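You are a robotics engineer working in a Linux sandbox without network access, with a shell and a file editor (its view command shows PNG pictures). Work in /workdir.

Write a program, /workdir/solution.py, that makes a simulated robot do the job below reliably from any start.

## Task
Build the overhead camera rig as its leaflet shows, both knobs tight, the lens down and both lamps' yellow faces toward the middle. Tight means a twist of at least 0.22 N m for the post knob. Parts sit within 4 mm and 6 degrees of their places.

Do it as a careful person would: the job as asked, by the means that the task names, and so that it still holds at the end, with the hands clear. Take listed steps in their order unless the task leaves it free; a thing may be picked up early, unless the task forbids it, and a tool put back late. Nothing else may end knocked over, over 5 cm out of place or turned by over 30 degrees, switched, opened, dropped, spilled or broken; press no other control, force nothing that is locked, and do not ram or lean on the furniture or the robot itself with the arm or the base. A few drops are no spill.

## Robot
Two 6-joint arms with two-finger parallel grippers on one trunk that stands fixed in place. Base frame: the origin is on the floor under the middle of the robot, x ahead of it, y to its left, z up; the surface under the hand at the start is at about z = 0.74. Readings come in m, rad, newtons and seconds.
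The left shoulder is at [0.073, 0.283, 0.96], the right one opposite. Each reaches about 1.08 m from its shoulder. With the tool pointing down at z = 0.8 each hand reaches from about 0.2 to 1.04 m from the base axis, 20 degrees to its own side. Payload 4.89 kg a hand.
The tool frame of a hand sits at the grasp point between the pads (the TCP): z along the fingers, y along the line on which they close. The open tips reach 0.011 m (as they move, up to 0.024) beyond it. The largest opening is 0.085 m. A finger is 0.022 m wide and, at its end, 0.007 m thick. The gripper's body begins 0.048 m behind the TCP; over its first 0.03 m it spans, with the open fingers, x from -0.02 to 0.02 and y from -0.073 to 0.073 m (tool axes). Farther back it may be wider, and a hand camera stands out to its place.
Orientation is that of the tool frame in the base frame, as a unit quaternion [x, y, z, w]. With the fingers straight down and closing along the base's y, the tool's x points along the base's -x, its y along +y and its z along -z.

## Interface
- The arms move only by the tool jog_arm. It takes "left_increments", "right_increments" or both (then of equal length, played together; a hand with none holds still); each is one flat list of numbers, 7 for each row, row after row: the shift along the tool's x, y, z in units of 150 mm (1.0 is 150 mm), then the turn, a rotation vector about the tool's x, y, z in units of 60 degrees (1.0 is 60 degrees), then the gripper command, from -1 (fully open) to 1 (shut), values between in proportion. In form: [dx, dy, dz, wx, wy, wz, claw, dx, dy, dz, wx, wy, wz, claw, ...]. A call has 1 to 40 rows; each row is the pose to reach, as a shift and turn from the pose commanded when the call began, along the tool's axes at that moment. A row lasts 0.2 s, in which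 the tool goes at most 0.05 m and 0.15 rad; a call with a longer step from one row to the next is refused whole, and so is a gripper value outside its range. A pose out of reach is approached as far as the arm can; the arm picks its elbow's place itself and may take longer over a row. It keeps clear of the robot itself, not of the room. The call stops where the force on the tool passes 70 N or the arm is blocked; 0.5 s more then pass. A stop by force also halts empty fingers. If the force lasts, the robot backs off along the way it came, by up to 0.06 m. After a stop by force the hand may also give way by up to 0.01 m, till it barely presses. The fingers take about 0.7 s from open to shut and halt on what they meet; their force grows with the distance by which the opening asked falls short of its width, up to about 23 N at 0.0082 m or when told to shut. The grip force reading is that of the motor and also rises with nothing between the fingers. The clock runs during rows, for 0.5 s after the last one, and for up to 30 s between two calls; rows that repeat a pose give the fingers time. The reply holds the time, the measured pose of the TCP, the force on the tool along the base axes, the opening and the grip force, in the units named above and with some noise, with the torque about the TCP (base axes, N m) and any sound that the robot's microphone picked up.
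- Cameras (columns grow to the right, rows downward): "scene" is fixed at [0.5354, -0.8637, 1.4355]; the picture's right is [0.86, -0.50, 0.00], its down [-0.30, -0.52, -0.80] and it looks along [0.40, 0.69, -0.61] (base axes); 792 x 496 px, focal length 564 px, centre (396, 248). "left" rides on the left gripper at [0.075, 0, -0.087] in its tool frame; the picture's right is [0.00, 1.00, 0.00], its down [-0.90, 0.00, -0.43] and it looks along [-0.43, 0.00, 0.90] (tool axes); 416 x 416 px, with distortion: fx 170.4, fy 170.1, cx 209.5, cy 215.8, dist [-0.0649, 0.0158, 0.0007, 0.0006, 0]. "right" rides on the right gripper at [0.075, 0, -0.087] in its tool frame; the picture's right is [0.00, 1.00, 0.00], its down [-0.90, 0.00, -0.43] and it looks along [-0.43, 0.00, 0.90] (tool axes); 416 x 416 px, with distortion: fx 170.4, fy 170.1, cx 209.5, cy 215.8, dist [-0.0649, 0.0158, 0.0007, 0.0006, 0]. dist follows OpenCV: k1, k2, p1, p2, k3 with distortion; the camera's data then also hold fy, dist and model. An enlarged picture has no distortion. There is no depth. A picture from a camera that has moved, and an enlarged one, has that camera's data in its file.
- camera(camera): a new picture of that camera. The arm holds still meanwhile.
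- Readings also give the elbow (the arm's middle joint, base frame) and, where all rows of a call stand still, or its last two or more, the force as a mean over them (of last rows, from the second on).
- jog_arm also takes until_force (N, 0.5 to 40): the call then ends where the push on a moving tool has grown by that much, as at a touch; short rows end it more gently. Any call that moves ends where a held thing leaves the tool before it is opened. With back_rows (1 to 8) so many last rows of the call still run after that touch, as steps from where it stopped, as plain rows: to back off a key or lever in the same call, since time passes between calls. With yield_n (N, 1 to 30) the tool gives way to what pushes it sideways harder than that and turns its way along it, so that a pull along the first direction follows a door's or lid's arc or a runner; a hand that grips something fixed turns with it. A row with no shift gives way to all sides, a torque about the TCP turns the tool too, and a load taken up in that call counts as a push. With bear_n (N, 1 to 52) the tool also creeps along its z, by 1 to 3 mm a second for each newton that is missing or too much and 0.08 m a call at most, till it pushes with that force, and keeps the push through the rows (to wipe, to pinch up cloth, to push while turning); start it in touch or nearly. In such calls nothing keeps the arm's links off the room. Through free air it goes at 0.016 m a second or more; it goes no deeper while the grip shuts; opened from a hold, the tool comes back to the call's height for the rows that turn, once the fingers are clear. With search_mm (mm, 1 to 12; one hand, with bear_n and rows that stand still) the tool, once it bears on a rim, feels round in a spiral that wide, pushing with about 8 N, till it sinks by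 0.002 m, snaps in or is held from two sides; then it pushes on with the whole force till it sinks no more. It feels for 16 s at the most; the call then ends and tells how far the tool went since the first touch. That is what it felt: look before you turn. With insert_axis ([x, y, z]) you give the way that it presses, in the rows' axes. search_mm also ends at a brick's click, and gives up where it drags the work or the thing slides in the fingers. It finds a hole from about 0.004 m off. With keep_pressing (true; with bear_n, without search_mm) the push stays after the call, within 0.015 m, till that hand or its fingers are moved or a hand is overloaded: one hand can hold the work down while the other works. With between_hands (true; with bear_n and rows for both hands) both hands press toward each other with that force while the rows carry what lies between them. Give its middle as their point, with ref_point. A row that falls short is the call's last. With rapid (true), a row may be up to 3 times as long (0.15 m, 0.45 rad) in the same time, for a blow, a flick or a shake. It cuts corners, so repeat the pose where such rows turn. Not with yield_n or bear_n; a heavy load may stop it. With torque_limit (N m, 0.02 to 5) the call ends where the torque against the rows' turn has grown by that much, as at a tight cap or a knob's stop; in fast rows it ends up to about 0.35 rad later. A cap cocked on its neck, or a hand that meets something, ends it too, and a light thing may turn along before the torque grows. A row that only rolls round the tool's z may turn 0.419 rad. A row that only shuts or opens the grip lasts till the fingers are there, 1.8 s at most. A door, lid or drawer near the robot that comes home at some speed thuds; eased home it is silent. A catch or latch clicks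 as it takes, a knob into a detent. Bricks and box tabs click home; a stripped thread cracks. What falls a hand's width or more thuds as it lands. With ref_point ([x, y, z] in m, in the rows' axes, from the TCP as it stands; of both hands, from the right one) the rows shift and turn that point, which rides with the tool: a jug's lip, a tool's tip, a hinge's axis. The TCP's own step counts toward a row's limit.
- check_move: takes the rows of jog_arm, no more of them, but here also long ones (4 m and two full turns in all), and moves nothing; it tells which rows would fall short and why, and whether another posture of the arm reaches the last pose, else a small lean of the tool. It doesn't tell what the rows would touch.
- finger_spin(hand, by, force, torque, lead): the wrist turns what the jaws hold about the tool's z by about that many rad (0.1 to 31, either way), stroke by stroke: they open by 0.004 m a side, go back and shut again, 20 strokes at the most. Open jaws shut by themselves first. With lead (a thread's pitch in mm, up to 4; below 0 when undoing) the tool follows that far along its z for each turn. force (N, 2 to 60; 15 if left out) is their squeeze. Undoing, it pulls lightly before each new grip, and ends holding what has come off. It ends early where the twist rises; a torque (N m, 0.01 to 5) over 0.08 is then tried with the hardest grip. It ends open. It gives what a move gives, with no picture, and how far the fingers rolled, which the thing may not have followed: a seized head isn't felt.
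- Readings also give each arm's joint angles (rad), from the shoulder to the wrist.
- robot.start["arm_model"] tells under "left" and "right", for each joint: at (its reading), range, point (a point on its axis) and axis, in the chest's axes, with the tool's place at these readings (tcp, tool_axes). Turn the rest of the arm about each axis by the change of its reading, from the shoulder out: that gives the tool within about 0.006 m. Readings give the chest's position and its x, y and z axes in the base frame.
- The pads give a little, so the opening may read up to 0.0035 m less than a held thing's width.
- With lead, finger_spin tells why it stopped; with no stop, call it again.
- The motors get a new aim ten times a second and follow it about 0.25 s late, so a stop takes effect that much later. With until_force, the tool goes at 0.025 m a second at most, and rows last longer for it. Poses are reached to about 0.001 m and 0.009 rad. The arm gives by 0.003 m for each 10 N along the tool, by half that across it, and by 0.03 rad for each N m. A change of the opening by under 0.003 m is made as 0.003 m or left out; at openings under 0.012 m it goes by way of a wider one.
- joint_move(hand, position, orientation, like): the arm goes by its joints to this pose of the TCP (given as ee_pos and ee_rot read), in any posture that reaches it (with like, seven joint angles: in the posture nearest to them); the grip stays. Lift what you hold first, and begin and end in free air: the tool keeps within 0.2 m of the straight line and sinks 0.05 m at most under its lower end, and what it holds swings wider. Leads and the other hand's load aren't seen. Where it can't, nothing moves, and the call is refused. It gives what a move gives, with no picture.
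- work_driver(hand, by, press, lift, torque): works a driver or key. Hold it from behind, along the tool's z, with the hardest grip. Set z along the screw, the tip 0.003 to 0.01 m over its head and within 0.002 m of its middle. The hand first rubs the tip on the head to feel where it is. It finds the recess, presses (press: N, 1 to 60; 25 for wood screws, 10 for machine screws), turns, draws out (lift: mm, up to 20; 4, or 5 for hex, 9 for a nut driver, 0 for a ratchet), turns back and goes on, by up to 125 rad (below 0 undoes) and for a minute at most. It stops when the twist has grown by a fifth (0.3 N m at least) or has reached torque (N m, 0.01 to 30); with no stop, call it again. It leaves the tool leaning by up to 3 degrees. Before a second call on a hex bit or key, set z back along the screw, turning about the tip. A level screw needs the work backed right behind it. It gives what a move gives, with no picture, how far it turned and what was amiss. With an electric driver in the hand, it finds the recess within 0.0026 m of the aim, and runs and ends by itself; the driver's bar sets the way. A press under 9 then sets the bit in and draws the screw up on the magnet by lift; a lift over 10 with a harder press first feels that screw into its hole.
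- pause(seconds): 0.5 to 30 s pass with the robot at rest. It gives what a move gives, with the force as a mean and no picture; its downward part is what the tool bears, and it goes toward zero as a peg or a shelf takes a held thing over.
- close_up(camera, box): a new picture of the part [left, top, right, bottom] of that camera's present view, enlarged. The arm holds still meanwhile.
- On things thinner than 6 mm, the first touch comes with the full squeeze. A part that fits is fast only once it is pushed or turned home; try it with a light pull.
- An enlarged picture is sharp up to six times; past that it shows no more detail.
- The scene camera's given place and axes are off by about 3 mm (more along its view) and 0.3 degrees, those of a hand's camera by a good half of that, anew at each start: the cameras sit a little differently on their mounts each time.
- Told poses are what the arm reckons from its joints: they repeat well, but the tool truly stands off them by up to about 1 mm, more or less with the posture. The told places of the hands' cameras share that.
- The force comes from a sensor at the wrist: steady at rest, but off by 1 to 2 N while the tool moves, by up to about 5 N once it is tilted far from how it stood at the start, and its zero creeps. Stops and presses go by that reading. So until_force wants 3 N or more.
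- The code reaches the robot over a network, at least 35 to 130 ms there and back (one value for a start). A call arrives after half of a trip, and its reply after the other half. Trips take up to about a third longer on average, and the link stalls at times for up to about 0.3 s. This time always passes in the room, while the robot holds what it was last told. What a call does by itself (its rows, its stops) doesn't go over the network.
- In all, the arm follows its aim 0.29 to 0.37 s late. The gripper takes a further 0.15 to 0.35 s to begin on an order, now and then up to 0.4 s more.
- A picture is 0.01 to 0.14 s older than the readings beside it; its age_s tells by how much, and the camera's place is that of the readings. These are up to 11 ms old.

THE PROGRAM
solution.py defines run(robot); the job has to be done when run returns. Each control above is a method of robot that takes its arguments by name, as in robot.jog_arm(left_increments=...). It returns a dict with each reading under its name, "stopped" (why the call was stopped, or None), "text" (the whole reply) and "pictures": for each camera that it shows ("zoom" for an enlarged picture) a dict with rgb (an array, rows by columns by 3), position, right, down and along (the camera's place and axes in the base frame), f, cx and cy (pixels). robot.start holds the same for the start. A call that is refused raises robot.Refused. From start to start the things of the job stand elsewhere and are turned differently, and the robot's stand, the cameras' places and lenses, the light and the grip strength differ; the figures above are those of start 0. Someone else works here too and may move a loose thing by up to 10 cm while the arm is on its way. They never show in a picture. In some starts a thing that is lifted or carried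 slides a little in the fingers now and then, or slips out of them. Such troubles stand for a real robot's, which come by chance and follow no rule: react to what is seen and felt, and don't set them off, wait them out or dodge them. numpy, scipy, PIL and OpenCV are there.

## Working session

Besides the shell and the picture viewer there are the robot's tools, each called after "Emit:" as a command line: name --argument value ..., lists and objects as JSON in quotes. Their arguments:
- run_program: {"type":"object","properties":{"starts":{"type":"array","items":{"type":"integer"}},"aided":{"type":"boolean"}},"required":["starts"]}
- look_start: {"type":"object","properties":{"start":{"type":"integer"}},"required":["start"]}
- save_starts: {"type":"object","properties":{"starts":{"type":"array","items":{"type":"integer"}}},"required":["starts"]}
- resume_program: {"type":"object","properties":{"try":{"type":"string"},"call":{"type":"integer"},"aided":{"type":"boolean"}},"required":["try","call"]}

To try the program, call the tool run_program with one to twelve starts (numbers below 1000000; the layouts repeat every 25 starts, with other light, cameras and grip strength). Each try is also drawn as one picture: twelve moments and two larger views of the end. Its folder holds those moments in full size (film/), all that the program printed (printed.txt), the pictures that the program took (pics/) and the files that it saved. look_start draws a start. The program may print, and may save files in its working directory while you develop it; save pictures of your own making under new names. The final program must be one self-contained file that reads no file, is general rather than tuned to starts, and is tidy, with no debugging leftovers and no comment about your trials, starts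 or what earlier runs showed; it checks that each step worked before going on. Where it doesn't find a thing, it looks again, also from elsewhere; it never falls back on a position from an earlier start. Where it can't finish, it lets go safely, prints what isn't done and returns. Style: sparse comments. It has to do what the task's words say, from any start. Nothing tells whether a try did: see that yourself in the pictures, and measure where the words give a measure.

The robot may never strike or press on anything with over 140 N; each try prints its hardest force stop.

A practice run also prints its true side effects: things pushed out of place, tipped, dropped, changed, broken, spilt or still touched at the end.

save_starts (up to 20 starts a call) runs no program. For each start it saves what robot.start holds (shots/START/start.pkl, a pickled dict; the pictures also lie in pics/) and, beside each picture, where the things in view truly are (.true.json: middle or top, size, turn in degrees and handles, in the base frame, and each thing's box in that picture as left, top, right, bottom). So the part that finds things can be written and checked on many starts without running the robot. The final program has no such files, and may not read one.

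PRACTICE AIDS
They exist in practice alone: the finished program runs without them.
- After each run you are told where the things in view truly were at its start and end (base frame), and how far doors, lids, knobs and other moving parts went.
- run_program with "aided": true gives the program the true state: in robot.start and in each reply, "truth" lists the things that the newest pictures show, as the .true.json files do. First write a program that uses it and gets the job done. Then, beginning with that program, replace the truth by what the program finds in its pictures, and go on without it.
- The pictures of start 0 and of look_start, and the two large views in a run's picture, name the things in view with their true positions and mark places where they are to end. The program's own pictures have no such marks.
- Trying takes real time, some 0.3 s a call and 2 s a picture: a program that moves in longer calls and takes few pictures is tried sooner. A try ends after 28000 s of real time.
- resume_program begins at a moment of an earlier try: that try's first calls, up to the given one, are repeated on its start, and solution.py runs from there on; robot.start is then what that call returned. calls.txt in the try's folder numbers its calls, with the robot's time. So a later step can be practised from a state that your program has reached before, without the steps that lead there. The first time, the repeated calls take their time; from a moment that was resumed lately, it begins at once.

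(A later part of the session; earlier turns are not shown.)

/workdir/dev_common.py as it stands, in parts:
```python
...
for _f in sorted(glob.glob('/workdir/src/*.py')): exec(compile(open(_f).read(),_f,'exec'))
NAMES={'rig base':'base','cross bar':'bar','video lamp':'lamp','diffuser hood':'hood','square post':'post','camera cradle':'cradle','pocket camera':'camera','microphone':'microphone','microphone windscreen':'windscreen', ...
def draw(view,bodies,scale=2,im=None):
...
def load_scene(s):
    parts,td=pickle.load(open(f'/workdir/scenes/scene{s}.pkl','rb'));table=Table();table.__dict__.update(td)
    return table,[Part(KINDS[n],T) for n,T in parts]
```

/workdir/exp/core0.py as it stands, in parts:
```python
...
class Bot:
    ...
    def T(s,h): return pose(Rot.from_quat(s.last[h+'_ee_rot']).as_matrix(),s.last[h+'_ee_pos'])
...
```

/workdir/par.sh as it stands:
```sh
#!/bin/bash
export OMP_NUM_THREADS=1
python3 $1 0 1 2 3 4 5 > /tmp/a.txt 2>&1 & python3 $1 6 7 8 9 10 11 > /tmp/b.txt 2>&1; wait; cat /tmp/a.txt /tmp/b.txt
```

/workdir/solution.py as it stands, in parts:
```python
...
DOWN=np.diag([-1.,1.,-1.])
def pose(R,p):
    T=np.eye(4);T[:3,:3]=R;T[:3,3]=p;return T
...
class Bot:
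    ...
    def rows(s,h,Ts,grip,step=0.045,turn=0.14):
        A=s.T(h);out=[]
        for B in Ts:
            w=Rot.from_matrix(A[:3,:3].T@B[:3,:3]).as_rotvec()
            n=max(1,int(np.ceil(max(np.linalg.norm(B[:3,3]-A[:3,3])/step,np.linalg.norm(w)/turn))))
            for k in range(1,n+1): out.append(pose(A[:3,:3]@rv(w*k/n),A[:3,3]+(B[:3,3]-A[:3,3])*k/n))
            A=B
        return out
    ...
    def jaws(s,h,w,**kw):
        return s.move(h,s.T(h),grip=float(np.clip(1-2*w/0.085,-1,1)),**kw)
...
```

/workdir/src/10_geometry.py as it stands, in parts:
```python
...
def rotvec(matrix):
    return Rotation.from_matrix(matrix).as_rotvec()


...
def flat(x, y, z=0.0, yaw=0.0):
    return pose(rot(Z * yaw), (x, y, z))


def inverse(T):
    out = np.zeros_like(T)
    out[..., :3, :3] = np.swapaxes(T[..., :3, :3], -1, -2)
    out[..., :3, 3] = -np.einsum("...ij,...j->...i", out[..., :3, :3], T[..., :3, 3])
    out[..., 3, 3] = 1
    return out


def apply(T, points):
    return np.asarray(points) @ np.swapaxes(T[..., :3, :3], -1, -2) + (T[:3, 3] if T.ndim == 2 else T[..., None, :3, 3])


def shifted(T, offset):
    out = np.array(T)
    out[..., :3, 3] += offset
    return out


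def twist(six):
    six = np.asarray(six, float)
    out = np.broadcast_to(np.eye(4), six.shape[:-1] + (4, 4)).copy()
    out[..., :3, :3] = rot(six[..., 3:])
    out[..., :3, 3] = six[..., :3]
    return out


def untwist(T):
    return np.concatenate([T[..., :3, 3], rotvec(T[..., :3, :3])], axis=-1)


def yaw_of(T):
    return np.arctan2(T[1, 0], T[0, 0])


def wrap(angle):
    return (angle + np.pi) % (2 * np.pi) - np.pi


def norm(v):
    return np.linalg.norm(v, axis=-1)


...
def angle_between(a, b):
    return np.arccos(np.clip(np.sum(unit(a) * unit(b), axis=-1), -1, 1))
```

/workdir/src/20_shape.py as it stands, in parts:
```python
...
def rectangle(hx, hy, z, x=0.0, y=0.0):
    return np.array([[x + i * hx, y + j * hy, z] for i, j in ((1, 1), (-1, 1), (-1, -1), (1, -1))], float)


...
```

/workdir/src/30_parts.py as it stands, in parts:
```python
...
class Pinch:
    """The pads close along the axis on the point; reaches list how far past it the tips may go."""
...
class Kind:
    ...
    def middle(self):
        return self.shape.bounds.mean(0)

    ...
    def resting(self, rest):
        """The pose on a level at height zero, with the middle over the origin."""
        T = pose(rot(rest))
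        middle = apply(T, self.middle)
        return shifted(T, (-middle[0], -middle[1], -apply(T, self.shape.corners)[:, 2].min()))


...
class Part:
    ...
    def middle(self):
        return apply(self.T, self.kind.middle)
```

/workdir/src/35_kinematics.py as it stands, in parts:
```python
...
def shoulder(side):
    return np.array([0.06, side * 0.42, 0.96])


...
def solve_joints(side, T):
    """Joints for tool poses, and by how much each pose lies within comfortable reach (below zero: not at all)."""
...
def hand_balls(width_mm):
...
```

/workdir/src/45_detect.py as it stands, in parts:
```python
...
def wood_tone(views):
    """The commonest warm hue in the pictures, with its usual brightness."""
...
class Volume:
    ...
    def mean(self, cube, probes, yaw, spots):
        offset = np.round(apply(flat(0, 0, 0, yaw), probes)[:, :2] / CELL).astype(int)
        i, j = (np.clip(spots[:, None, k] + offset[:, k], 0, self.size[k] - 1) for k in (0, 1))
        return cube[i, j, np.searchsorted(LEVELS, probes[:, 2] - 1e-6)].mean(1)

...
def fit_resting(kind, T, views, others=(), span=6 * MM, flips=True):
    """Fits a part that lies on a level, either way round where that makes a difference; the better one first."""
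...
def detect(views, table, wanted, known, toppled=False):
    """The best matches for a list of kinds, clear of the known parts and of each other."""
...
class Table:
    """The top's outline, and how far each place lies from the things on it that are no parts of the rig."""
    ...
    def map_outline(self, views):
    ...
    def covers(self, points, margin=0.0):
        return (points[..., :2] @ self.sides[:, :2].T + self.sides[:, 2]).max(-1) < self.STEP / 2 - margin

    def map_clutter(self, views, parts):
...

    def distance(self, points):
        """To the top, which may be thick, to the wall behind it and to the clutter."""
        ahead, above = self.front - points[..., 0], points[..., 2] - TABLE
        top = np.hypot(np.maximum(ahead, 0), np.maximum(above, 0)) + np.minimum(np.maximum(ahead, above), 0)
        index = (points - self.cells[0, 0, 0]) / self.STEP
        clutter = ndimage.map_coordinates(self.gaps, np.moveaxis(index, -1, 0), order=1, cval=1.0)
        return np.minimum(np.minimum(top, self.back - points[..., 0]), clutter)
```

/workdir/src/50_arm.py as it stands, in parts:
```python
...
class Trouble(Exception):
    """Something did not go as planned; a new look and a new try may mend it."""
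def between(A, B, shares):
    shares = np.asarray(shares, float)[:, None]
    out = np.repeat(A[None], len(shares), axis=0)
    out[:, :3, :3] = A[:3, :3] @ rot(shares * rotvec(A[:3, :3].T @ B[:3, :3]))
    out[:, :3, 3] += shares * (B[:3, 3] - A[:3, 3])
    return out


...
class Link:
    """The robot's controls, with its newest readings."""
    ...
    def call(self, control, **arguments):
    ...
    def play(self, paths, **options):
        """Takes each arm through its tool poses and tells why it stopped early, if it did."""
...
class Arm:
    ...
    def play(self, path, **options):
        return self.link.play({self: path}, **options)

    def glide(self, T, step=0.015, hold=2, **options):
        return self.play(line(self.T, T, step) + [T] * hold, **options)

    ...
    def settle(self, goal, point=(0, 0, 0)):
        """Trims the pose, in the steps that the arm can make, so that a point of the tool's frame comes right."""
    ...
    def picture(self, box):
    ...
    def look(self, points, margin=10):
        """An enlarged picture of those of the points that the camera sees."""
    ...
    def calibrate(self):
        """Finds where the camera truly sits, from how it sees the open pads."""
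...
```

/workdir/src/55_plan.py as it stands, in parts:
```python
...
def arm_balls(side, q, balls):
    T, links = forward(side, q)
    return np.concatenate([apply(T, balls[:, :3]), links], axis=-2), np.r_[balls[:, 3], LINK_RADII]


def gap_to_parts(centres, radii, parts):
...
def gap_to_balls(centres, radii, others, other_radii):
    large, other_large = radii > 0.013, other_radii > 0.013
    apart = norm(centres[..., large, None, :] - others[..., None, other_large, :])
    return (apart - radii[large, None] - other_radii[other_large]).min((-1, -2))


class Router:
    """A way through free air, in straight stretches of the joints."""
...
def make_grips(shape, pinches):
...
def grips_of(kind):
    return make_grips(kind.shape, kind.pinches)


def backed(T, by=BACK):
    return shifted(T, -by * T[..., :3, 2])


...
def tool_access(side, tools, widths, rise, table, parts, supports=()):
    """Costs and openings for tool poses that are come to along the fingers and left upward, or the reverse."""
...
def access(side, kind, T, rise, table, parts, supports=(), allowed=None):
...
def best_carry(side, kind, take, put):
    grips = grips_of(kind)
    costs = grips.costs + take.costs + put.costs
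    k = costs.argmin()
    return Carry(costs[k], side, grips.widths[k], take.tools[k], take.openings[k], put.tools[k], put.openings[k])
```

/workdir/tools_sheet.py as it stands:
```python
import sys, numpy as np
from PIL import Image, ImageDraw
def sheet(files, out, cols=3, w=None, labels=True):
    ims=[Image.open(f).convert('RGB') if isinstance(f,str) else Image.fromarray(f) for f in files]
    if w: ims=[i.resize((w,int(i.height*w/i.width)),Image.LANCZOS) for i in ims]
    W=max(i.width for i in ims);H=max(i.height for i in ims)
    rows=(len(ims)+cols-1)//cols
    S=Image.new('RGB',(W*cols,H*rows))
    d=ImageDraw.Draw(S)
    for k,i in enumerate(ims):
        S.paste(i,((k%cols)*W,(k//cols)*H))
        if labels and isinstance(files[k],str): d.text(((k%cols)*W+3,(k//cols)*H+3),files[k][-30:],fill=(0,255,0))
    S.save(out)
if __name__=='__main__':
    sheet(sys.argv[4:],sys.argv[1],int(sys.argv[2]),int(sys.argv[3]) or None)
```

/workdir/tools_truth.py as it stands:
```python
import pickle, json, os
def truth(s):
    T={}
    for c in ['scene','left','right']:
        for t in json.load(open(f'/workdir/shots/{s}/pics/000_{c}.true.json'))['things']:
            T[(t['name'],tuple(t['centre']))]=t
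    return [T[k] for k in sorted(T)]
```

```bash
cd /workdir && cat > src/60_layout.py <<'EOF'


# ---------------------------------------------------------------- the leaflet, and where things are to go

LIFT = 0.03
HOVER = 0.014


@dataclass(eq=False)
class Seat:
    kind: Kind
    on: "Seat"
    T: np.ndarray
    part: Part = None

    def nominal(self, base):
        return base if self.on is None else self.on.nominal(base) @ self.T

    @property
    def rise(self):
        return self.kind.depth * MM + HOVER


def leaflet():
    """The seats in the order of the steps. On the base, x points to the right and y to the back."""
    def seat(name, on, x, y, z, yaw=0):
        seats.append(Seat(KINDS[name], on, flat(x * MM, y * MM, z * MM, yaw * DEG)))
        return seats[-1]

    seats = []
    base = seat("base", None, 0, 0, 0)
    seat("dish", base, 0, 20, 12)
    lamps = [seat("lamp", base, side * 105, -35, 12, -side * 90) for side in (-1, 1)]
    for lamp in lamps:
        seat("hood", lamp, 0, 0, 52)
    posts = [seat("post", base, side * 150, 20, 12) for side in (-1, 1)]
    bar = seat("bar", base, 0, 20, 182)
    for post in posts:
        seat("knob", post, 0, 0, 180)
    seat("camera", seat("cradle", bar, 0, 0, 10), 0, 0, -14)
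    seat("windscreen", seat("microphone", bar, 100, 0, 10), 0, 0, 28)
    return seats


SOCKETS = np.array([[-150, 20, 28], [150, 20, 28]]) * MM
SIDES = (1, -1)


def shoulder_distance(points):
    return np.min([norm((points - shoulder(side))[..., :2]) for side in SIDES], axis=0)


def is_upright(tools):
    return tools[..., 2, 2] < -0.999


class Layout:
    """What stands where, and plans that follow from that."""

    def __init__(self):
        self.table = Table()
        self.parts = []
        self.seats = leaflet()

    @property
    def base(self):
        return self.seats[0].part

    @property
    def rig(self):
        return [seat.part for seat in self.seats if seat.part]

    @property
    def loose(self):
        return [part for part in self.parts if part not in self.rig]

    @property
    def missing(self):
        return [kind for kind in KINDS.values() for _ in range(kind.count - sum(p.kind is kind for p in self.parts))]

    def besides(self, part):
        return [other for other in self.parts if other is not part]

    def move(self, part, T):
        """Gives a part a new pose, and with it all that is mounted on it."""
        for seat in self.seats:
            if seat.part and seat.on and seat.on.part is part:
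                self.move(seat.part, T @ inverse(part.T) @ seat.part.T)
        part.T = T

    def at_step(self, seat, base, part):
        """The rig and the other loose parts as they will stand when it is this seat's turn."""
        earlier = self.seats[:self.seats.index(seat)]
        gone = [kind for kind in KINDS.values() if all(s in earlier for s in self.seats if s.kind is kind)]
        rig = [Part(s.kind, s.nominal(base)) for s in earlier]
        return rig, [other for other in self.loose if other is not part and other.kind not in gone]

    def takes(self, part, T, parts, allowed=None):
        return {side: access(side, part.kind, T, LIFT, self.table, parts,
                             allowed=None if allowed is None else np.isfinite(allowed[side].costs)) for side in SIDES}

    def puts(self, seat, base, rig, loose):
        supports = [part for part in rig if part.kind is seat.on.kind]
        allowed = is_upright(grips_of(seat.kind).poses) if seat.kind.name == "knob" else None
        return {side: access(side, seat.kind, seat.nominal(base), seat.rise, self.table, rig + loose, supports, allowed)
                for side in SIDES}

    @staticmethod
    def carry(kind, takes, puts):
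        return min((best_carry(side, kind, takes[side], puts[side]) for side in SIDES), key=lambda carry: carry.cost)

    def direct(self, part, seat, base):
        rig, loose = self.at_step(seat, base, part)
        puts = self.puts(seat, base, rig, loose)
        return self.carry(part.kind, self.takes(part, part.T, rig + loose, puts), puts)

    def free_places(self, part, goal, parts):
        """Poses on the table with room round them, the handiest first."""
        kind = part.kind
        spots = np.array(list(itertools.product(np.arange(0.63, 1.0, 0.015), np.arange(-0.62, 0.5, 0.02))))
        yaws = [0.0] if kind.turns > 4 else np.arange(0, 2 * np.pi / min(kind.turns, 2 - (kind.name == "post")), np.pi / 6)
        turned = twist(np.outer(yaws, [0, 0, 0, 0, 0, 1])) @ kind.resting(kind.rests[0])
        places = shifted(np.tile(turned, (len(spots), 1, 1)), np.repeat(np.c_[spots, np.full(len(spots), TABLE)], len(yaws), 0))
        balls = kind.shape.balls[::1 + len(kind.shape.balls) // 50]
        centres = apply(places, np.vstack([balls[:, :3], kind.shape.corners[:4]]))
        radii = np.r_[balls[:, 3], np.zeros(4)]
        middles = apply(places, kind.middle[None])[:, 0]
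        keep = self.table.covers(centres, 8 * MM).all(1) & (shoulder_distance(middles) < 0.9)
        places, centres, middles = places[keep], centres[keep], middles[keep]
        room = np.minimum(gap_to_parts(centres, radii, parts), self.table.clutter(centres).min(1) - 0.02)
        costs = 25 * np.maximum(0.05 - room, 0) + 0.7 * norm(middles - part.middle) + 0.7 * norm(middles - goal[:3, 3])
        costs += 5 * np.maximum(0.67 - middles[:, 0], 0) + 5 * np.maximum(shoulder_distance(middles) - 0.8, 0)
        costs[room < 0.014] = np.inf
        while len(costs) and np.isfinite(costs.min()):
            k = costs.argmin()
            yield costs[k], places[k]
            alike = np.sum(places[:, :3, :3] * places[k, :3, :3], axis=(1, 2)) > 2.9
            costs[(norm(middles - middles[k]) < 0.05) & alike] = np.inf
            costs += 0.15 * alike + 0.15 * (norm(middles - middles[k]) < 0.05)

    def staging(self, part, seat, base, keep_out=()):
        """The cheapest way to set a part down where it is not in the way and can later go to its seat."""
        rig, loose = self.at_step(seat, base, part)
        now = self.besides(part)
        takes, puts = self.takes(part, part.T, now), self.puts(seat, base, rig, loose)
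        best = np.inf, None, None
        places = self.free_places(part, seat.nominal(base), [*now, *keep_out, *rig[:1]])
        for tried, (cost, place) in enumerate(itertools.islice(places, 60)):
            if best[0] < 1 + 0.15 * tried:
                break
            first = self.carry(part.kind, takes, self.takes(part, place, now, takes))
            if cost + first.cost < best[0]:
                cost += first.cost + self.carry(part.kind, self.takes(part, place, rig + loose, puts), puts).cost
                best = min(best, (cost, first, place), key=lambda option: option[0])
        return best

    def base_way(self):
        """Poses through which to slide the base so that its knobs come within reach, and what lies in that way."""
        start = pulled = self.base.T
        along = start[:3, 0] * -np.sign(start[0, 0])
        while shoulder_distance(apply(pulled, SOCKETS)).max() > 0.985 and abs(along[0]) > 0.5:
            pulled = shifted(pulled, 0.02 * along)
        yaws = [turn + tilt * DEG for turn in (np.pi / 2, -np.pi / 2) for tilt in (-6, 0, 6)
                if abs(wrap(turn - yaw_of(start))) < 2.1]
        goals = np.array([start] + [flat(x, y, start[2, 3], yaw) for x in np.arange(0.74, 0.88, 0.01)
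                                    for y in np.arange(-0.16, 0.13, 0.01) for yaw in yaws])
        knobs = apply(goals, SOCKETS)
        goals = goals[(shoulder_distance(knobs).max(1) < 0.857) & (shoulder_distance(knobs.mean(1)) < 0.88)]
        outline = np.c_[rectangle(170, 70, 6) * MM]
        options = []
        for goal in goals:
            way = np.concatenate([between(start, pulled, np.linspace(0, 1, 4)), between(pulled, goal, np.linspace(0, 1, 9))])
            corners = apply(way, outline)
            if self.table.covers(corners, 5 * MM).all() and self.table.clutter(corners).min() > 0.012:
                travel = norm(corners[-1] - corners[0]).max()
                gaps = [self.gap_to_way(part, way) for part in self.loose] if travel > MM else []
                blockers = [part for part, gap in zip(self.loose, gaps) if gap < 0.014]
                tight = sum(30 * (0.03 - gap) for gap in gaps if 0.014 <= gap < 0.03)
                options.append((len(blockers) + 4 * travel + tight, pulled, goal, way, blockers))
        if not options:
            raise Trouble("the base cannot be brought within reach")
        return min(options, key=lambda option: option[0])[1:]

    def gap_to_way(self, part, way):
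        balls = part.kind.shape.balls
        local = np.abs(apply(inverse(way), apply(part.T, balls[:, :3]))[..., :2])
        gaps = (norm(np.maximum(local - [0.17, 0.07], 0)) - balls[:, 3]).min(1)
        return min(gaps[-1] - (6 * MM if part.kind.name == "bar" else 0), gaps.min() + 6 * MM)

    def socket_grips(self, side, socket, way):
        """Tool poses along the way, and what each grip costs up to each of its poses."""
        grips = make_grips(self.base.kind.shape, [Pinch(SOCKETS[socket] / MM, axis, 31, (9, 5)) for axis in (X, Y)])
        tools = way[:, None] @ grips.poses
        costs, openings = (values.reshape(tools.shape[:2]) for values in tool_access(
            side, tools.reshape(-1, 4, 4), np.tile(grips.widths, len(way)), 0.0, self.table, self.loose))
        roll = solve_joints(side, tools)[0][..., 5]
        costs[1:][np.abs(np.diff(roll, axis=0)) > 1] = np.inf
        return tools, np.maximum.accumulate(costs + grips.costs, axis=0), openings

    def drag(self, goal, hands):
        """For the longest stretch toward the goal that one hold allows: each side's tool poses and openings."""
        way = between(self.base.T, goal, np.linspace(0, 1, 7))
        grips = {key: self.socket_grips(*key, way) for key in itertools.product(SIDES, (0, 1))}
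        teams = [((1, 0), (-1, 1)), ((1, 1), (-1, 0))] if hands == 2 else [(key,) for key in grips]
        for last in range(len(way) - 1, 0, -1):
            options = []
            for team in teams:
                for choice in itertools.product(*[np.argsort(grips[key][1][last])[:8] for key in team]):
                    cost = sum(grips[key][1][last, k] for key, k in zip(team, choice))
                    options.append((cost, {key[0]: (grips[key][0][:last + 1, k], grips[key][2][:last + 1, k])
                                           for key, k in zip(team, choice)}))
            for cost, holds in sorted(options, key=lambda option: option[0]):
                if not np.isfinite(cost):
                    break
                bodies = [arm_balls(side, solve_joints(side, np.concatenate([tools, backed(tools)]))[0], hand_balls(60))
                          for side, (tools, _) in holds.items()]
                if hands == 1 or gap_to_balls(*bodies[0], *bodies[1]).min() > 0.03:
                    return way[:last + 1], holds
        raise Trouble("the base cannot be taken by its sockets")
EOF
python3 - <<'EOF'
p='/workdir/src/45_detect.py';s=open(p).read()
s=s.replace('''    def distance(self, points):
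        """To the top''','''    def clutter(self, points):
        index = (points - self.cells[0, 0, 0]) / self.STEP
        return ndimage.map_coordinates(self.gaps, np.moveaxis(index, -1, 0), order=1, mode="nearest")

    def distance(self, points):
        """To the top''').replace('''        index = (points - self.cells[0, 0, 0]) / self.STEP
        clutter = ndimage.map_coordinates(self.gaps, np.moveaxis(index, -1, 0), order=1, cval=1.0)
        return np.minimum(np.minimum(top, self.back - points[..., 0]), clutter)''','''        return np.minimum(np.minimum(top, self.back - points[..., 0]), self.clutter(points))''')
open(p,'w').write(s)
EOF
cat > dev_plan.py <<'EOF'
from dev_common import *
import time
def lean(T): return np.arccos(np.clip(-T[2,2],-1,1))/DEG
for s in map(int,sys.argv[1:]):
    L=Layout();L.table,L.parts=load_scene(s);L.seats[0].part=[p for p in L.parts if p.kind.name=='base'][0]
    t=time.time();pulled,goal,way,blockers=L.base_way()
    out=[f'{s} base {L.base.T[:2,3]*1000} -> {goal[:2,3]*1000} {yaw_of(goal)/DEG:.0f} pull {norm(pulled[:3,3]-L.base.T[:3,3]):.2f} {time.time()-t:.0f}s']
    for p in blockers:
        seat=[x for x in L.seats if x.kind is p.kind][-1]
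        c,first,place=L.staging(p,seat,goal,[Part(L.base.kind,T) for T in way[::2]])
        out.append(f'[block {p.kind.name} {c:.1f} {None if place is None else place[:2,3]}]')
        if place is not None: p.T=place
    for g,h in((pulled,1),(goal,2)):
        for _ in range(4):
            if norm(untwist(inverse(g)@L.base.T))<1e-3: break
            try: w,holds=L.drag(g,h)
            except Trouble as e: out.append(str(e));L.base.T=g;break
            L.base.T=w[-1];out.append(f'drag{h} {len(w)-1}/6 '+','.join(f'{lean(v[0][0]):.0f}' for v in holds.values()))
    for seat in L.seats[1:]:
        c,p=min(((L.direct(p,seat,L.base.T),p) for p in L.loose if p.kind is seat.kind),key=lambda r:r[0].cost)
        txt=f'{seat.kind.name[:4]} {c.cost:.1f}'
        if c.cost>2:
            cc,first,place=L.staging(p,seat,L.base.T);txt+=f' STAGE {cc:.1f}'
            if place is not None: p.T=place;c=L.direct(p,seat,L.base.T);txt+=f' then {c.cost:.1f}'
        out.append(txt+f"{'L' if c.side>0 else 'R'}{lean(c.take):.0f}/{lean(c.put):.0f}")
        seat.part=p;p.T=seat.nominal(L.base.T)
    print(' | '.join(out),f'{time.time()-t:.0f}s',flush=True)
EOF
./par.sh dev_plan.py
```

```text
0 base [877.65 -70.38] -> [840. -70.] -84 pull 0.00 1s | [block bar 2.1 [ 0.71 -0.18]] | drag2 6/6 10,0 | dish 0.2R18/18 | lamp 0.0L0/0 | lamp 0.1R0/0 | hood 0.1L0/0 | hood 0.4R20/20 | post 1.0L30/60 | post inf STAGE 1.7 then 1.1R40/50 | bar 0.5R10/10 | knob inf STAGE 1.4 then 0.3L0/0 | knob inf STAGE 1.4 then 0.2R0/0 | crad 0.4R20/20 | came 0.4R20/20 | micr 0.0R10/10 | wind 0.0R10/10 17s
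1 base [862.33 -82.68] -> [830. -90.] -84 pull 0.00 2s | drag2 6/6 10,0 | dish 0.3R27/27 | lamp 0.1L0/0 | lamp 0.5L30/30 | hood 0.1L0/0 | hood 0.5L30/30 | post 0.9L30/60 | post inf STAGE 1.5 then 1.0R30/60 | bar 0.2R10/10 | knob inf STAGE 1.4 then 0.3L0/0 | knob inf STAGE 1.2 then 0.1R0/0 | crad 0.2R10/10 | came 0.2R10/10 | micr 0.0R10/10 | wind 0.0R10/10 12s
2 base [ 879.02 -160.84] -> [ 800. -110.] -84 pull 0.00 1s | [block bar 0.5 [ 0.65 -0.08]] | drag2 6/6 10,0 | dish 0.3R27/27 | lamp 0.1L0/0 | lamp 0.5L30/30 | hood 0.1L10/10 | hood 0.5L30/30 | post 1.4L20/70 | post inf STAGE 1.7 then 1.2R20/70 | bar 0.1R0/0 | knob inf STAGE 1.5 then 0.1L0/0 | knob inf STAGE 1.4 then 0.1R0/0 | crad 0.4R0/0 | came 0.1R0/0 | micr 0.0R0/0 | wind 0.0R0/0 17s
3 base [887.24 -88.58] -> [840. -70.] -84 pull 0.00 2s | drag2 6/6 10,0 | dish 0.2R18/18 | lamp 0.0L0/0 | lamp 0.1R0/0 | hood 0.1L10/10 | hood 0.4L30/30 | post 0.9L30/60 | post inf STAGE 1.5 then 1.0R30/60 | bar 0.4R10/10 | knob inf STAGE 1.2 then 0.3L0/0 | knob inf STAGE 0.7 then 0.1R0/0 | crad 0.4R20/20 | came 0.3R20/20 | micr 0.0R10/10 | wind 0.0R10/10 17s
4 base [ 861.15 -143.42] -> [ 820. -110.] -84 pull 0.00 1s | [block bar 1.0 [ 0.78 -0.62]] | drag2 6/6 10,0 | dish 0.2R21/21 | lamp 0.0L0/0 | lamp 0.1R0/0 | hood 0.0R0/0 | hood 0.5R30/30 | post 0.9L30/60 | post inf STAGE 1.5 then 1.0R30/60 | bar 0.1R0/0 | knob inf STAGE 1.4 then 0.3L0/0 | knob 0.1R0/0 | crad 2.6 STAGE 3.2 then 0.1R0/0 | came 0.1R0/0 | micr 0.0R0/0 | wind 0.0R0/0 21s
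5 base [845.64 -42.12] -> [830. -40.] -90 pull 0.00 1s | drag2 6/6 0,0 | dish 0.2R18/18 | lamp 0.0L0/0 | lamp 0.2L20/20 | hood 0.1L0/0 | hood 0.2R20/20 | post 0.9L20/70 | post 1.0L30/60 | bar 0.5R10/10 | knob inf STAGE 0.8 then 0.3L0/0 | knob 0.1R0/0 | crad 0.3R10/10 | came 0.2R20/20 | micr 0.0R10/10 | wind 0.1R20/20 8s
6 base [ 859.17 -134.53] -> [840. -70.] -84 pull 0.00 1s | drag2 6/6 10,0 | dish 0.2R18/18 | lamp 0.1L0/0 | lamp 0.6L30/30 | hood 0.1L0/0 | hood 0.7L30/30 | post 1.2L20/70 | post inf STAGE 1.6 then 1.1R40/50 | bar 1.0R20/20 | knob inf STAGE 1.5 then 0.3L0/0 | knob inf STAGE 0.6 then 0.2R0/0 | crad 0.6R20/20 | came 0.4R20/20 | micr 0.0R10/10 | wind 0.0R10/10 15s
7 base [834.53 -83.41] -> [834.53 -83.41] -83 pull 0.00 1s | dish 0.2R18/18 | lamp 0.1R0/0 | lamp 0.0R10/10 | hood 0.0L0/0 | hood 0.7L30/30 | post 0.9L40/50 | post inf STAGE 1.5 then 1.0R30/60 | bar 0.4R10/10 | knob inf STAGE 0.9 then 0.4L0/0 | knob 0.2R0/0 | crad inf STAGE infL90/0 | came 0.2R20/20 | micr 0.0R10/10 | wind 0.0R10/10 13s
8 base [861.33 -25.3 ] -> [830. -40.] -90 pull 0.00 2s | drag2 6/6 0,0 | dish 0.7R43/43 | lamp 0.0R0/0 | lamp 0.0R10/10 | hood 0.0L0/0 | hood 0.4L20/20 | post 0.9L20/70 | post 1.2L20/70 | bar 0.8L20/20 | knob inf STAGE 1.4 then 0.3L0/0 | knob inf STAGE 0.9 then 0.1R0/0 | crad 0.3R10/10 | came 0.3R20/20 | micr 0.0R10/10 | wind 0.0R10/10 12s
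9 base [858.26 -76.28] -> [830. -60.] -90 pull 0.00 1s | [block bar 1.9 [ 0.87 -0.52]] | drag2 6/6 10,0 | dish 0.2R18/18 | lamp 0.1L0/0 | lamp 0.3L20/20 | hood 0.0L0/0 | hood 0.2L20/20 | post 0.9L40/50 | post 1.1L20/70 | bar 0.2R10/10 | knob inf STAGE 1.2 then 0.4L0/0 | knob inf STAGE 0.9 then 0.1R0/0 | crad 0.3R10/10 | came 0.2R10/10 | micr 0.0R0/0 | wind 0.3R20/20 14s
10 base [858.54 -67.63] -> [830. -60.] -90 pull 0.00 1s | [block bar 1.1 [ 0.71 -0.04]] | drag2 6/6 10,0 | dish 0.2R18/18 | lamp 0.1L10/10 | lamp 0.1R0/0 | hood 0.0L0/0 | hood 0.4L20/20 | post 0.8L40/50 | post 0.9L30/60 | bar 0.3R10/10 | knob inf STAGE 1.6 then 0.4L0/0 | knob 0.1R0/0 | crad inf STAGE infL90/0 | came 0.3R10/10 | micr 0.1R20/20 | wind 0.0R10/10 11s
11 base [1007.21 -102.3 ] -> [770.  40.] 96 pull 0.16 2s | [block bar 1.1 [ 0.86 -0.46]] | drag1 6/6 0 | drag2 3/6 20,20 | drag2 6/6 0,10 | dish 0.2R18/18 | lamp 0.1R10/10 | lamp 0.1L0/0 | hood 0.1L10/10 | hood 0.1L0/0 | post 1.1L20/70 | post 1.1L10/80 | bar 0.1R0/0 | knob 0.1R0/0 | knob inf STAGE 1.6 then 0.2L0/0 | crad 0.5R20/20 | came 0.1R0/0 | micr 0.0R10/10 | wind 0.1R10/10 20s
```

```bash
cd /workdir && cat > src/70_job.py <<'EOF'


# ---------------------------------------------------------------- the job

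SURVEY_SPOTS = {1: ((0.56, 0.42), (0.79, 0.42), (0.77, 0.12), (0.56, 0.12)),
                -1: ((0.56, -0.48), (0.79, -0.48), (0.77, -0.18), (0.56, -0.18))}
TILES = ((4, 10, 212, 218), (204, 10, 412, 218), (4, 130, 212, 338), (204, 130, 412, 338))


def nearest_alike(kind, T, reference):
    copies = T @ kind.symmetries
    return copies[np.sum(copies[:, :3, :3] * reference[:3, :3], axis=(1, 2)).argmax()]


def apart(kind, A, B):
    """How far two poses of a part differ, in place and in angle."""
    A = nearest_alike(kind, A, B)
    angle = angle_between(A[:3, 2], B[:3, 2]) if kind.turns > 4 else norm(rotvec(A[:3, :3].T @ B[:3, :3]))
    return norm(apply(A, kind.middle) - apply(B, kind.middle)), angle


class Job:
    def __init__(self, robot):
        self.link = Link(robot)
        self.arms = {arm.side: arm for arm in (Arm(self.link, name) for name in HANDS)}
        self.layout = Layout()

    # -------- moving

    def go(self, arm, T, alone=True):
        other = self.arms[-arm.side]
        if alone:
            self.park(other)
        stopped = arm.play(Router(arm, T, self.layout.table, self.layout.besides(arm.load), other).rows())
        if stopped or norm(arm.T[:3, 3] - T[:3, 3]) > 0.01:
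            raise Trouble(f"the {arm.name} arm did not arrive ({stopped})")

    def park(self, arm):
        T = pose(DOWN, (0.44, arm.side * 0.6, 1.06))
        if norm(arm.T[:3, 3] - T[:3, 3]) > 0.02:
            self.go(arm, T, alone=False)

    # -------- looking

    def pictures_of_table(self, arm):
        views = []
        R = rot(-15 * DEG * Y) @ DOWN
        for x, y in SURVEY_SPOTS[arm.side]:
            self.go(arm, pose(R, np.array([x, y, 1.15]) - R @ arm.mount[:3, 3]))
            if arm.mount is arm.told_mount:
                arm.calibrate()
            views += [arm.picture(box) for box in TILES]
        if arm.wood is None:
            arm.wood = wood_tone(views)
        for view in views:
            view.wood = arm.wood
        return views

    def survey(self):
        layout = self.layout
        views = [view for arm in self.arms.values() for view in self.pictures_of_table(arm)]
        layout.table.map_outline(views)
        layout.parts += detect(views, layout.table, layout.missing, layout.parts)
        layout.table.map_clutter(views, layout.parts)
        note("found", len(layout.parts))

    def bodies_besides(self, *parts):
        return [part.body for part in self.layout.parts if part not in parts]

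    def look_at(self, arm, part, margin=12 * MM):
        low, high = part.kind.shape.bounds
        corners = np.array(list(itertools.product(*np.linspace(low - margin, high + margin, 5).T)))
        return arm.look(apply(part.T, corners), margin=2)

    def refit(self, arm, part):
        """Measures a loose part anew from close by; tells whether it lay as thought."""
        view = self.look_at(arm, part)
        seen = fit_resting(part.kind, part.T, [view], self.bodies_besides(part), span=8 * MM, flips=False)[0]
        T = nearest_alike(part.kind, seen.T, part.T)
        note("refit", part.kind.name, round(seen.score, 2), untwist(inverse(flat(*part.middle)) @ T @ inverse(part.T) @ flat(*part.middle)) * 1000)
        if seen.score < 0.2:
            raise Trouble(f"the {part.kind.name} is not where it was")
        shift, turn = apart(part.kind, T, part.T)
        self.layout.move(part, T)
        return shift < 7 * MM and turn < 8 * DEG

    def fit_load(self, arm):
        part = arm.load
        part.T = arm.T @ arm.held
        view = self.look_at(arm, part, 6 * MM)
        frame = view.tool @ flat(0, 0, tip(arm.width) - 8 * MM)
        loose = part.kind.name in ("dish", "knob")
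        fit = fit_edges(part.kind.shape, view.tool @ arm.held, [view], frame, [4 * MM, 0, 5 * MM, 0, 5 * DEG, 0],
                        [2 * MM, MM if loose else 0.5 * MM, 1.5 * MM, 0.05 if loose else 0.008, 0.04, 0.05 if loose else 0.008])
        note("  load", round(fit.score, 2), fit.count, untwist(inverse(frame) @ fit.T @ inverse(view.tool @ arm.held) @ frame) * 1000, fit.sigma * 1000)
        arm.held = inverse(view.tool) @ fit.T
        part.T = arm.T @ arm.held

    def fit_fixed(self, arm, part, around, radius=0.06):
        """Measures a part of the rig anew, as this arm sees it from where it is."""
        shape = part.kind.shape
        points = apply(part.T, shape.balls[:, :3])
        points = points[norm(points - around) < radius]
        view = arm.look(np.vstack([points + d * 0.018 for d in (X, Y, Z, -X, -Y, -Z)]), margin=4)
        frame = pose(None, around)
        fit = fit_edges(shape, part.T, [view], frame, [3 * MM, 3 * MM, 0, 0, 0, 0],
                        [2 * MM, 2 * MM, 0.7 * MM, 1e-4, 1e-4, 0.01], self.bodies_besides(part))
        note("  fixed", part.kind.name, round(fit.score, 2), fit.count, (untwist(inverse(frame) @ fit.T @ inverse(part.T) @ frame) * 1000)[[0, 1, 2, 5]], fit.sigma[[0, 1, 2, 5]] * 1000)
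        if fit.score > 0.25:
            self.layout.move(part, fit.T)

    # -------- handling

    def close_in(self, arm, goal):
        start = backed(goal, 0.028)
        arm.glide(start)
        arm.settle(start)
        if arm.glide(shifted(arm.T, goal[:3, 3] - arm.T[:3, 3]), step=0.005, until_force=6):
            arm.glide(backed(goal))
            raise Trouble("the fingers met something")

    def take(self, arm, part, carry):
        grip = inverse(part.T) @ carry.take
        arm.jaws(carry.take_opening)
        self.go(arm, backed(carry.take))
        if not self.refit(arm, part):
            raise Trouble(f"the {part.kind.name} has moved")
        self.close_in(arm, part.T @ grip)
        before = arm.T
        arm.jaws(0)
        note("  grip", arm.name, arm.width, carry.width, untwist(inverse(part.T @ grip) @ before) * 1000, arm.force)
        arm.load, arm.held = part, inverse(arm.T) @ part.T
        arm.held[1, 3] = inverse(grip)[1, 3]
        arm.glide(shifted(arm.T, Z * LIFT), step=0.008)
        note("  lifted", arm.width, arm.force)
        self.fit_load(arm)

    def let_go(self, arm, opening):
        arm.load.T = arm.T @ arm.held
        arm.jaws(opening)
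        arm.load = None
        arm.glide(backed(arm.T), step=0.01)

    def lower(self, arm, by, force):
        return arm.glide(shifted(arm.T, -Z * by), step=0.004, hold=0, until_force=force)

    def stage(self, part, carry, place):
        arm = self.arms[carry.side]
        self.take(arm, part, carry)
        place = nearest_alike(part.kind, place, carry.put @ arm.held)
        self.go(arm, shifted(place, Z * LIFT) @ inverse(arm.held))
        self.fit_load(arm)
        arm.glide(shifted(place, Z * 8 * MM) @ inverse(arm.held))
        self.lower(arm, 10 * MM, 4)
        note("  set down", (arm.T @ arm.held)[2, 3] - place[2, 3], arm.force)
        self.let_go(arm, carry.put_opening)
        part.T = place
        self.refit(arm, part)

    def drag(self, goal, hands):
        layout = self.layout
        for _ in range(5):
            shift, turn = apart(layout.base.kind, layout.base.T, goal)
            if shift < 5 * MM and turn < 1.5 * DEG:
                return
            way, holds = layout.drag(goal, hands)
            grips = {self.arms[side]: inverse(way[0]) @ tools[0] for side, (tools, _) in holds.items()}
            for arm in self.arms.values():
                if arm not in grips or hands == 2:
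                    self.park(arm)
            for arm, grip in grips.items():
                arm.jaws(holds[arm.side][1].min())
                self.go(arm, backed(layout.base.T @ grip), alone=False)
                self.fit_fixed(arm, layout.base, (layout.base.T @ grip)[:3, 3], 0.12)
                self.close_in(arm, layout.base.T @ grip)
                arm.jaws(0)
                note("  socket", arm.name, arm.width, arm.force)
            start = layout.base.T
            count = int(max(norm(apply(way[-1], SOCKETS) - apply(start, SOCKETS))) / 0.006) + 1
            poses = between(start, way[-1], np.minimum(np.arange(1, count + 3) / count, 1))
            stopped = self.link.play({arm: list(poses @ inverse(start) @ arm.T) for arm in grips})
            note("  dragged", stopped, [arm.force for arm in grips])
            layout.move(layout.base, way[-1])
            for arm in grips:
                arm.jaws(holds[arm.side][1].min())
            for arm in grips:
                arm.glide(backed(arm.T), step=0.01)
                self.refit(arm, layout.base)
        raise Trouble("the base does not come to its place")

    def place_base(self):
        layout = self.layout
        layout.seats[0].part = next(part for part in layout.parts if part.kind.name == "base")
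        pulled, goal, way, blockers = layout.base_way()
        for part in blockers:
            seat = [seat for seat in layout.seats if seat.kind is part.kind][-1]
            cost, carry, place = layout.staging(part, seat, goal, [Part(layout.base.kind, T) for T in way[::2]])
            note("BLOCKER", part.kind.name, cost)
            self.stage(part, carry, place)
        self.drag(pulled, 1)
        self.drag(goal, 2)

    def mount(self, seat, part, carry):
        arm = self.arms[carry.side]
        self.take(arm, part, carry)
        turn = inverse(seat.nominal(self.layout.base.T))
        turn = inverse(turn) @ np.eye(4)
        turn = nearest_alike(part.kind, np.eye(4), inverse(seat.on.part.T @ seat.T) @ carry.put @ arm.held)

        def home():
            return seat.on.part.T @ seat.T @ turn

        def tool(height):
            return shifted(home(), Z * height) @ inverse(arm.held)

        self.go(arm, tool(seat.rise))
        self.fit_load(arm)
        self.fit_fixed(arm, seat.on.part, home()[:3, 3], 0.1)
        entry = tool(part.kind.depth * MM + 4 * MM)
        arm.glide(entry, step=0.008)
        arm.settle(entry, arm.held[:3, 3])
        self.insert(arm, seat, home())
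        self.let_go(arm, carry.put_opening)
        seat.part, part.T = part, home()
        self.verify(arm, seat)

    def verify(self, arm, seat):
        part = seat.part
        self.fit_fixed(arm, seat.on.part, part.T[:3, 3], 0.1)
        view = self.look_at(arm, part)
        frame = pose(None, part.T[:3, 3])
        fit = fit_edges(part.kind.shape, part.T, [view], frame, [0, 0, 8 * MM, 0, 0, 0],
                        [MM, MM, 5 * MM, 0.02, 0.02, 0.03], self.bodies_besides(part))
        note("  VERIFY", part.kind.name, round(fit.score, 2), fit.count, untwist(inverse(frame) @ fit.T @ inverse(part.T) @ frame) * 1000, fit.sigma * 1000)

    def insert(self, arm, seat, home):
        def height():
            return (arm.T @ arm.held)[2, 3] - home[2, 3]
        zero = arm.force
        profile = []
        for _ in range(30):
            arm.glide(shifted(arm.T, -Z * 2.3 * MM), hold=3)
            push = arm.force - zero
            profile.append(f"{height() * 1000:.1f}:{push[2]:.0f}/{norm(push[:2]):.0f}")
            if abs(push[2]) > (8 if seat.kind.name in ("knob", "dish") else 22) or height() < -8 * MM:
                break
        note("  insert", " ".join(profile))
        if seat.kind.name == "knob":
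            for _ in range(4):
                reply = self.link.call("finger_spin", hand=arm.name, by=31, force=15, torque=0.3, lead=1.25)
                note("  spin", round(height() * 1000, 1), reply["stopped"], reply["text"][:400])
                if reply["stopped"] or height() < 1 * MM:
                    break

    def assemble(self):
        layout = self.layout
        for seat in layout.seats[1:]:
            if seat.part:
                continue
            carry, part = min(((layout.direct(part, seat, layout.base.T), part) for part in layout.loose
                               if part.kind is seat.kind), key=lambda option: option[0].cost)
            if carry.cost > 2:
                cost, first, place = layout.staging(part, seat, layout.base.T)
                note("STAGE", part.kind.name, cost)
                self.stage(part, first, place)
                carry = layout.direct(part, seat, layout.base.T)
            note("MOUNT", part.kind.name, round(carry.cost, 2), carry.side, "lean", [round(np.arccos(-T[2, 2]) / DEG) for T in (carry.take, carry.put)], "t", self.link.readings["t"])
            self.mount(seat, part, carry)


def run(robot):
    job = Job(robot)
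    try:
        job.survey()
        job.place_base()
        job.assemble()
    except Trouble as trouble:
        print("Not done:", trouble)
EOF
cat > dev_tail.py <<'EOF'


# dev only
import pickle, sys, time
np.set_printoptions(precision=1, suppress=True, linewidth=200)
LOG = []
CALLS = [0]
def note(*a):
    print(f"[{CALLS[0]}]", *[round(x, 4) if isinstance(x, float) else x for x in a])
_call = Link.call
def _logged(self, control, **kw):
    r = _call(self, control, **kw)
    CALLS[0] += 1
    for key in r:
        if key not in self.robot.start and key != "truth": note("KEY", key, r[key])
    low = r["text"].lower()
    if any(w in low for w in ("sound", "click", "thud", "crack", "heard", "microphone")): note("TEXT", [l for l in r["text"].split("\n") if not l.startswith(("left_", "right_", "chest"))])
    if r["stopped"] and "until_force" not in kw: note("STOP", control, r["stopped"])
    return r
Link.call = _logged
_picture = Arm.picture
def _pic(self, box):
    v = _picture(self, box); v.number = CALLS[0]
    return v
Arm.picture = _pic
_fit = fit_edges
def _name(shape):
    return next((k.name for k in KINDS.values() if k.shape is shape), None)
def fit_edges(shape, T, views, frame, spans, sigmas, others=()):
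    fit = _fit(shape, T, views, frame, spans, sigmas, others)
    if len(views) == 1 and _name(shape):
        v = views[0]
        LOG.append(dict(call=v.number, kind=_name(shape), prior=T, frame=frame, spans=spans, sigmas=sigmas, fit=fit.T, score=fit.score,
                        others=[(_name(s), U) for s, U in others], why=sys._getframe(1).f_code.co_name,
                        view={k: x for k, x in v.__dict__.items() if k not in ("cache", "blinds")},
                        width=float(np.abs(v.blinds[0][0].solids[2].middle[1]) * 2000 - 14)))
    return fit
_run = run
def run(robot):
    try:
        _run(robot)
    finally:
        pickle.dump(LOG, open("fits.pkl", "wb"))
        note("cpu", time.process_time())
EOF
cat > build.sh <<'EOF'
#!/bin/bash
# ./build.sh -> dev build with logging; ./build.sh final -> clean build
cd /workdir
if [ "$1" = final ]; then cat src/*.py | python3 tools_strip.py > solution.py; else cat src/*.py dev_tail.py $1 > solution.py; fi
python3 -m py_compile solution.py && wc -l solution.py
EOF
chmod +x build.sh; ./build.sh
```

```text
1811 solution.py
```

Emit:
run_program --starts '[5]'

```text
start 5: the program ran to its end; ended at 492 s after 323 calls; force stops 0; side effects: rg bar is still touched; picture: runs/007_start5/film.png
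truly, at the start (base frame, m): rig base middle [0.845, -0.041, 0.76], turned -94.0 degrees; prop dish middle [0.951, -0.301, 0.756], turned -174.0 degrees; cross bar middle [0.707, -0.075, 0.754], turned -90.0 degrees; square post middle [0.758, 0.368, 0.75], turned -120.0 degrees; camera cradle middle [0.802, -0.436, 0.75], turned 98.0 degrees; pocket camera middle [0.697, -0.345, 0.766], turned 157.0 degrees; diffuser hood middle [0.997, -0.126, 0.756], turned 18.0 degrees; microphone middle [0.919, -0.432, 0.773], turned -92.0 degrees; video lamp middle [0.719, 0.196, 0.781], turned 3.0 degrees; microphone windscreen middle [1.018, -0.432, 0.761], turned 0.0 degrees; diffuser hood middle [0.638, 0.12, 0.756], turned 101.0 degrees; square post middle [0.812, 0.27, 0.75], turned -95.0 degrees; video lamp middle [0.894, 0.186, 0.781], turned 179.0 degrees; post knob middle [0.71, -0.473, 0.75], turned 81.0 degrees; post knob middle [0.814, -0.273, 0.75], turned -120.0 degrees; chili relish pot middle [0.677, 0.51, 0.758], turned -90.0 degrees
truly, at the end (base frame, m): rig base middle [0.832, -0.04, 0.76], turned -90.0 degrees; prop dish middle [0.852, -0.042, 0.768], turned -130.0 degrees; cross bar middle [0.855, -0.042, 0.973], turned -90.0 degrees; square post middle [0.852, 0.11, 0.848], turned -90.0 degrees; camera cradle middle [0.802, -0.436, 0.75], turned 98.0 degrees; pocket camera middle [0.697, -0.345, 0.766], turned 157.0 degrees; diffuser hood middle [0.785, -0.266, 0.757], turned -102.0 degrees; microphone middle [0.919, -0.432, 0.773], turned -92.0 degrees; video lamp middle [0.866, 0.06, 0.777], turned -5.0 degrees; microphone windscreen middle [1.018, -0.432, 0.761], turned 0.0 degrees; diffuser hood middle [0.856, 0.092, 0.986], turned 1.0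 degrees; square post middle [0.833, -0.162, 0.762], turned 179.0 degrees; video lamp middle [0.818, -0.136, 0.793], turned 178.0 degrees; post knob middle [0.71, -0.473, 0.75], turned 81.0 degrees; post knob middle [0.814, -0.273, 0.75], turned -120.0 degrees; camera rig leaflet middle [1.147, 0.159, 0.873], turned -96.0 degrees
d base 0.58 324 [ 0.7  0.1 -0.2  3.3] [0.6 0.1 0.3 4.8]
[310] KEY 1.58 times; it has an f, cx and cy of its own 
[310]   VERIFY post 0.02 293 [-0.2 -0.3 -0.1  7.1 -3.8  3. ] [ 1.   0.7  5.  15.8 19.9 29.2]
[310] MOUNT bar 0.47 -1 lean [10, 10] t 460.1
[311] KEY left_mean force [-0.88, -1.27, -1.31]
[311] KEY right_mean force [-0.06, 1.0, 0.22]
[311] KEY right joints allow a turn about the tool's z of [3.665, -2.269]
[312] KEY left_mean force [-0.85, -1.27, -1.27]
[312] KEY right_mean force [-0.11, 1.04, 0.21]
[312] KEY right joints allow a turn about the tool's z of [3.665, -2.269]
[313] KEY left_mean force [-0.01, -0.6, -0.27]
[313] KEY right_mean force [-0.92, 0.39, -0.4]
[313] KEY left joints allow a turn about the tool's z of [2.269, -3.665]
[314] KEY left_mean force [0.26, -0.95, -0.36]
[314] KEY right_mean force [-0.22, 0.36, -0.42]
[314] KEY right joints allow a turn about the tool's z of [4.363, -1.571]
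[315] KEY 1.76 times; it has an f, cx and cy of its own 
[315] refit bar 0.43 [-1.6  3.6 -0.6 -0.  -0.   0.2]
[316] KEY left_mean force [0.38, -0.96, -0.35]
[316] KEY right_mean force [-0.36, 1.25, -0.17]
[316] KEY right joints allow a turn about the tool's z of [4.363, -1.745]
[317] KEY left_mean force [0.37, -0.98, -0.33]
[317] KEY right_mean force [-0.13, 0.97, 0.17]
[317] KEY right joints allow a turn about the tool's z of [4.363, -1.745]
[318] KEY left_mean force [0.37, -0.95, -0.36]
[318] KEY right_mean force [-0.62, 0.41, 0.74]
[318] KEY right joints allow a turn about the tool's z of [4.363, -1.745]
[319] KEY left_mean force [0.38, -0.97, -0.35]
[319] KEY right_mean force [-1.38, 0.12, 0.86]
[319] KEY right joints allow a turn about the tool's z of [4.363, -1.745]
[319]   grip right 0.0499 0.05 [ 0.2  0.2  0.2 -1.1  0.4  4.1] [-2.2  0.   0.9]
[320] KEY left_mean force [0.42, -0.96, -0.36]
[320] KEY right_mean force [-0.5, 0.72, -5.05]
[320] KEY right joints allow a turn about the tool's z of [4.363, -1.745]
[320]   lifted 0.0499 [-0.5  0.4 -5.2]
[321] KEY 1.53 times; it has an f, cx and cy of its own 
[321]   load 0.72 190 [ 1.7  0.5 -0.6  0.8  3.7  1.2] [0.3 0.1 0.3 6.8 6.  2.4]
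[322] KEY left_mean force [0.01, 0.24, -0.13]
[322] KEY right_mean force [-0.1, 0.55, -4.1]
[322] KEY right joints allow a turn about the tool's z of [4.363, -1.745]
[323] KEY 1.51 times; it has an f, cx and cy of its own 
[323]   load 0.81 189 [ 0.   0.   0.2  0.6 -5.6 -1. ] [0.3 0.1 0.3 6.8 4.8 2.1]
Not done: the place is out of the camera's view
[323] cpu 38.046
```

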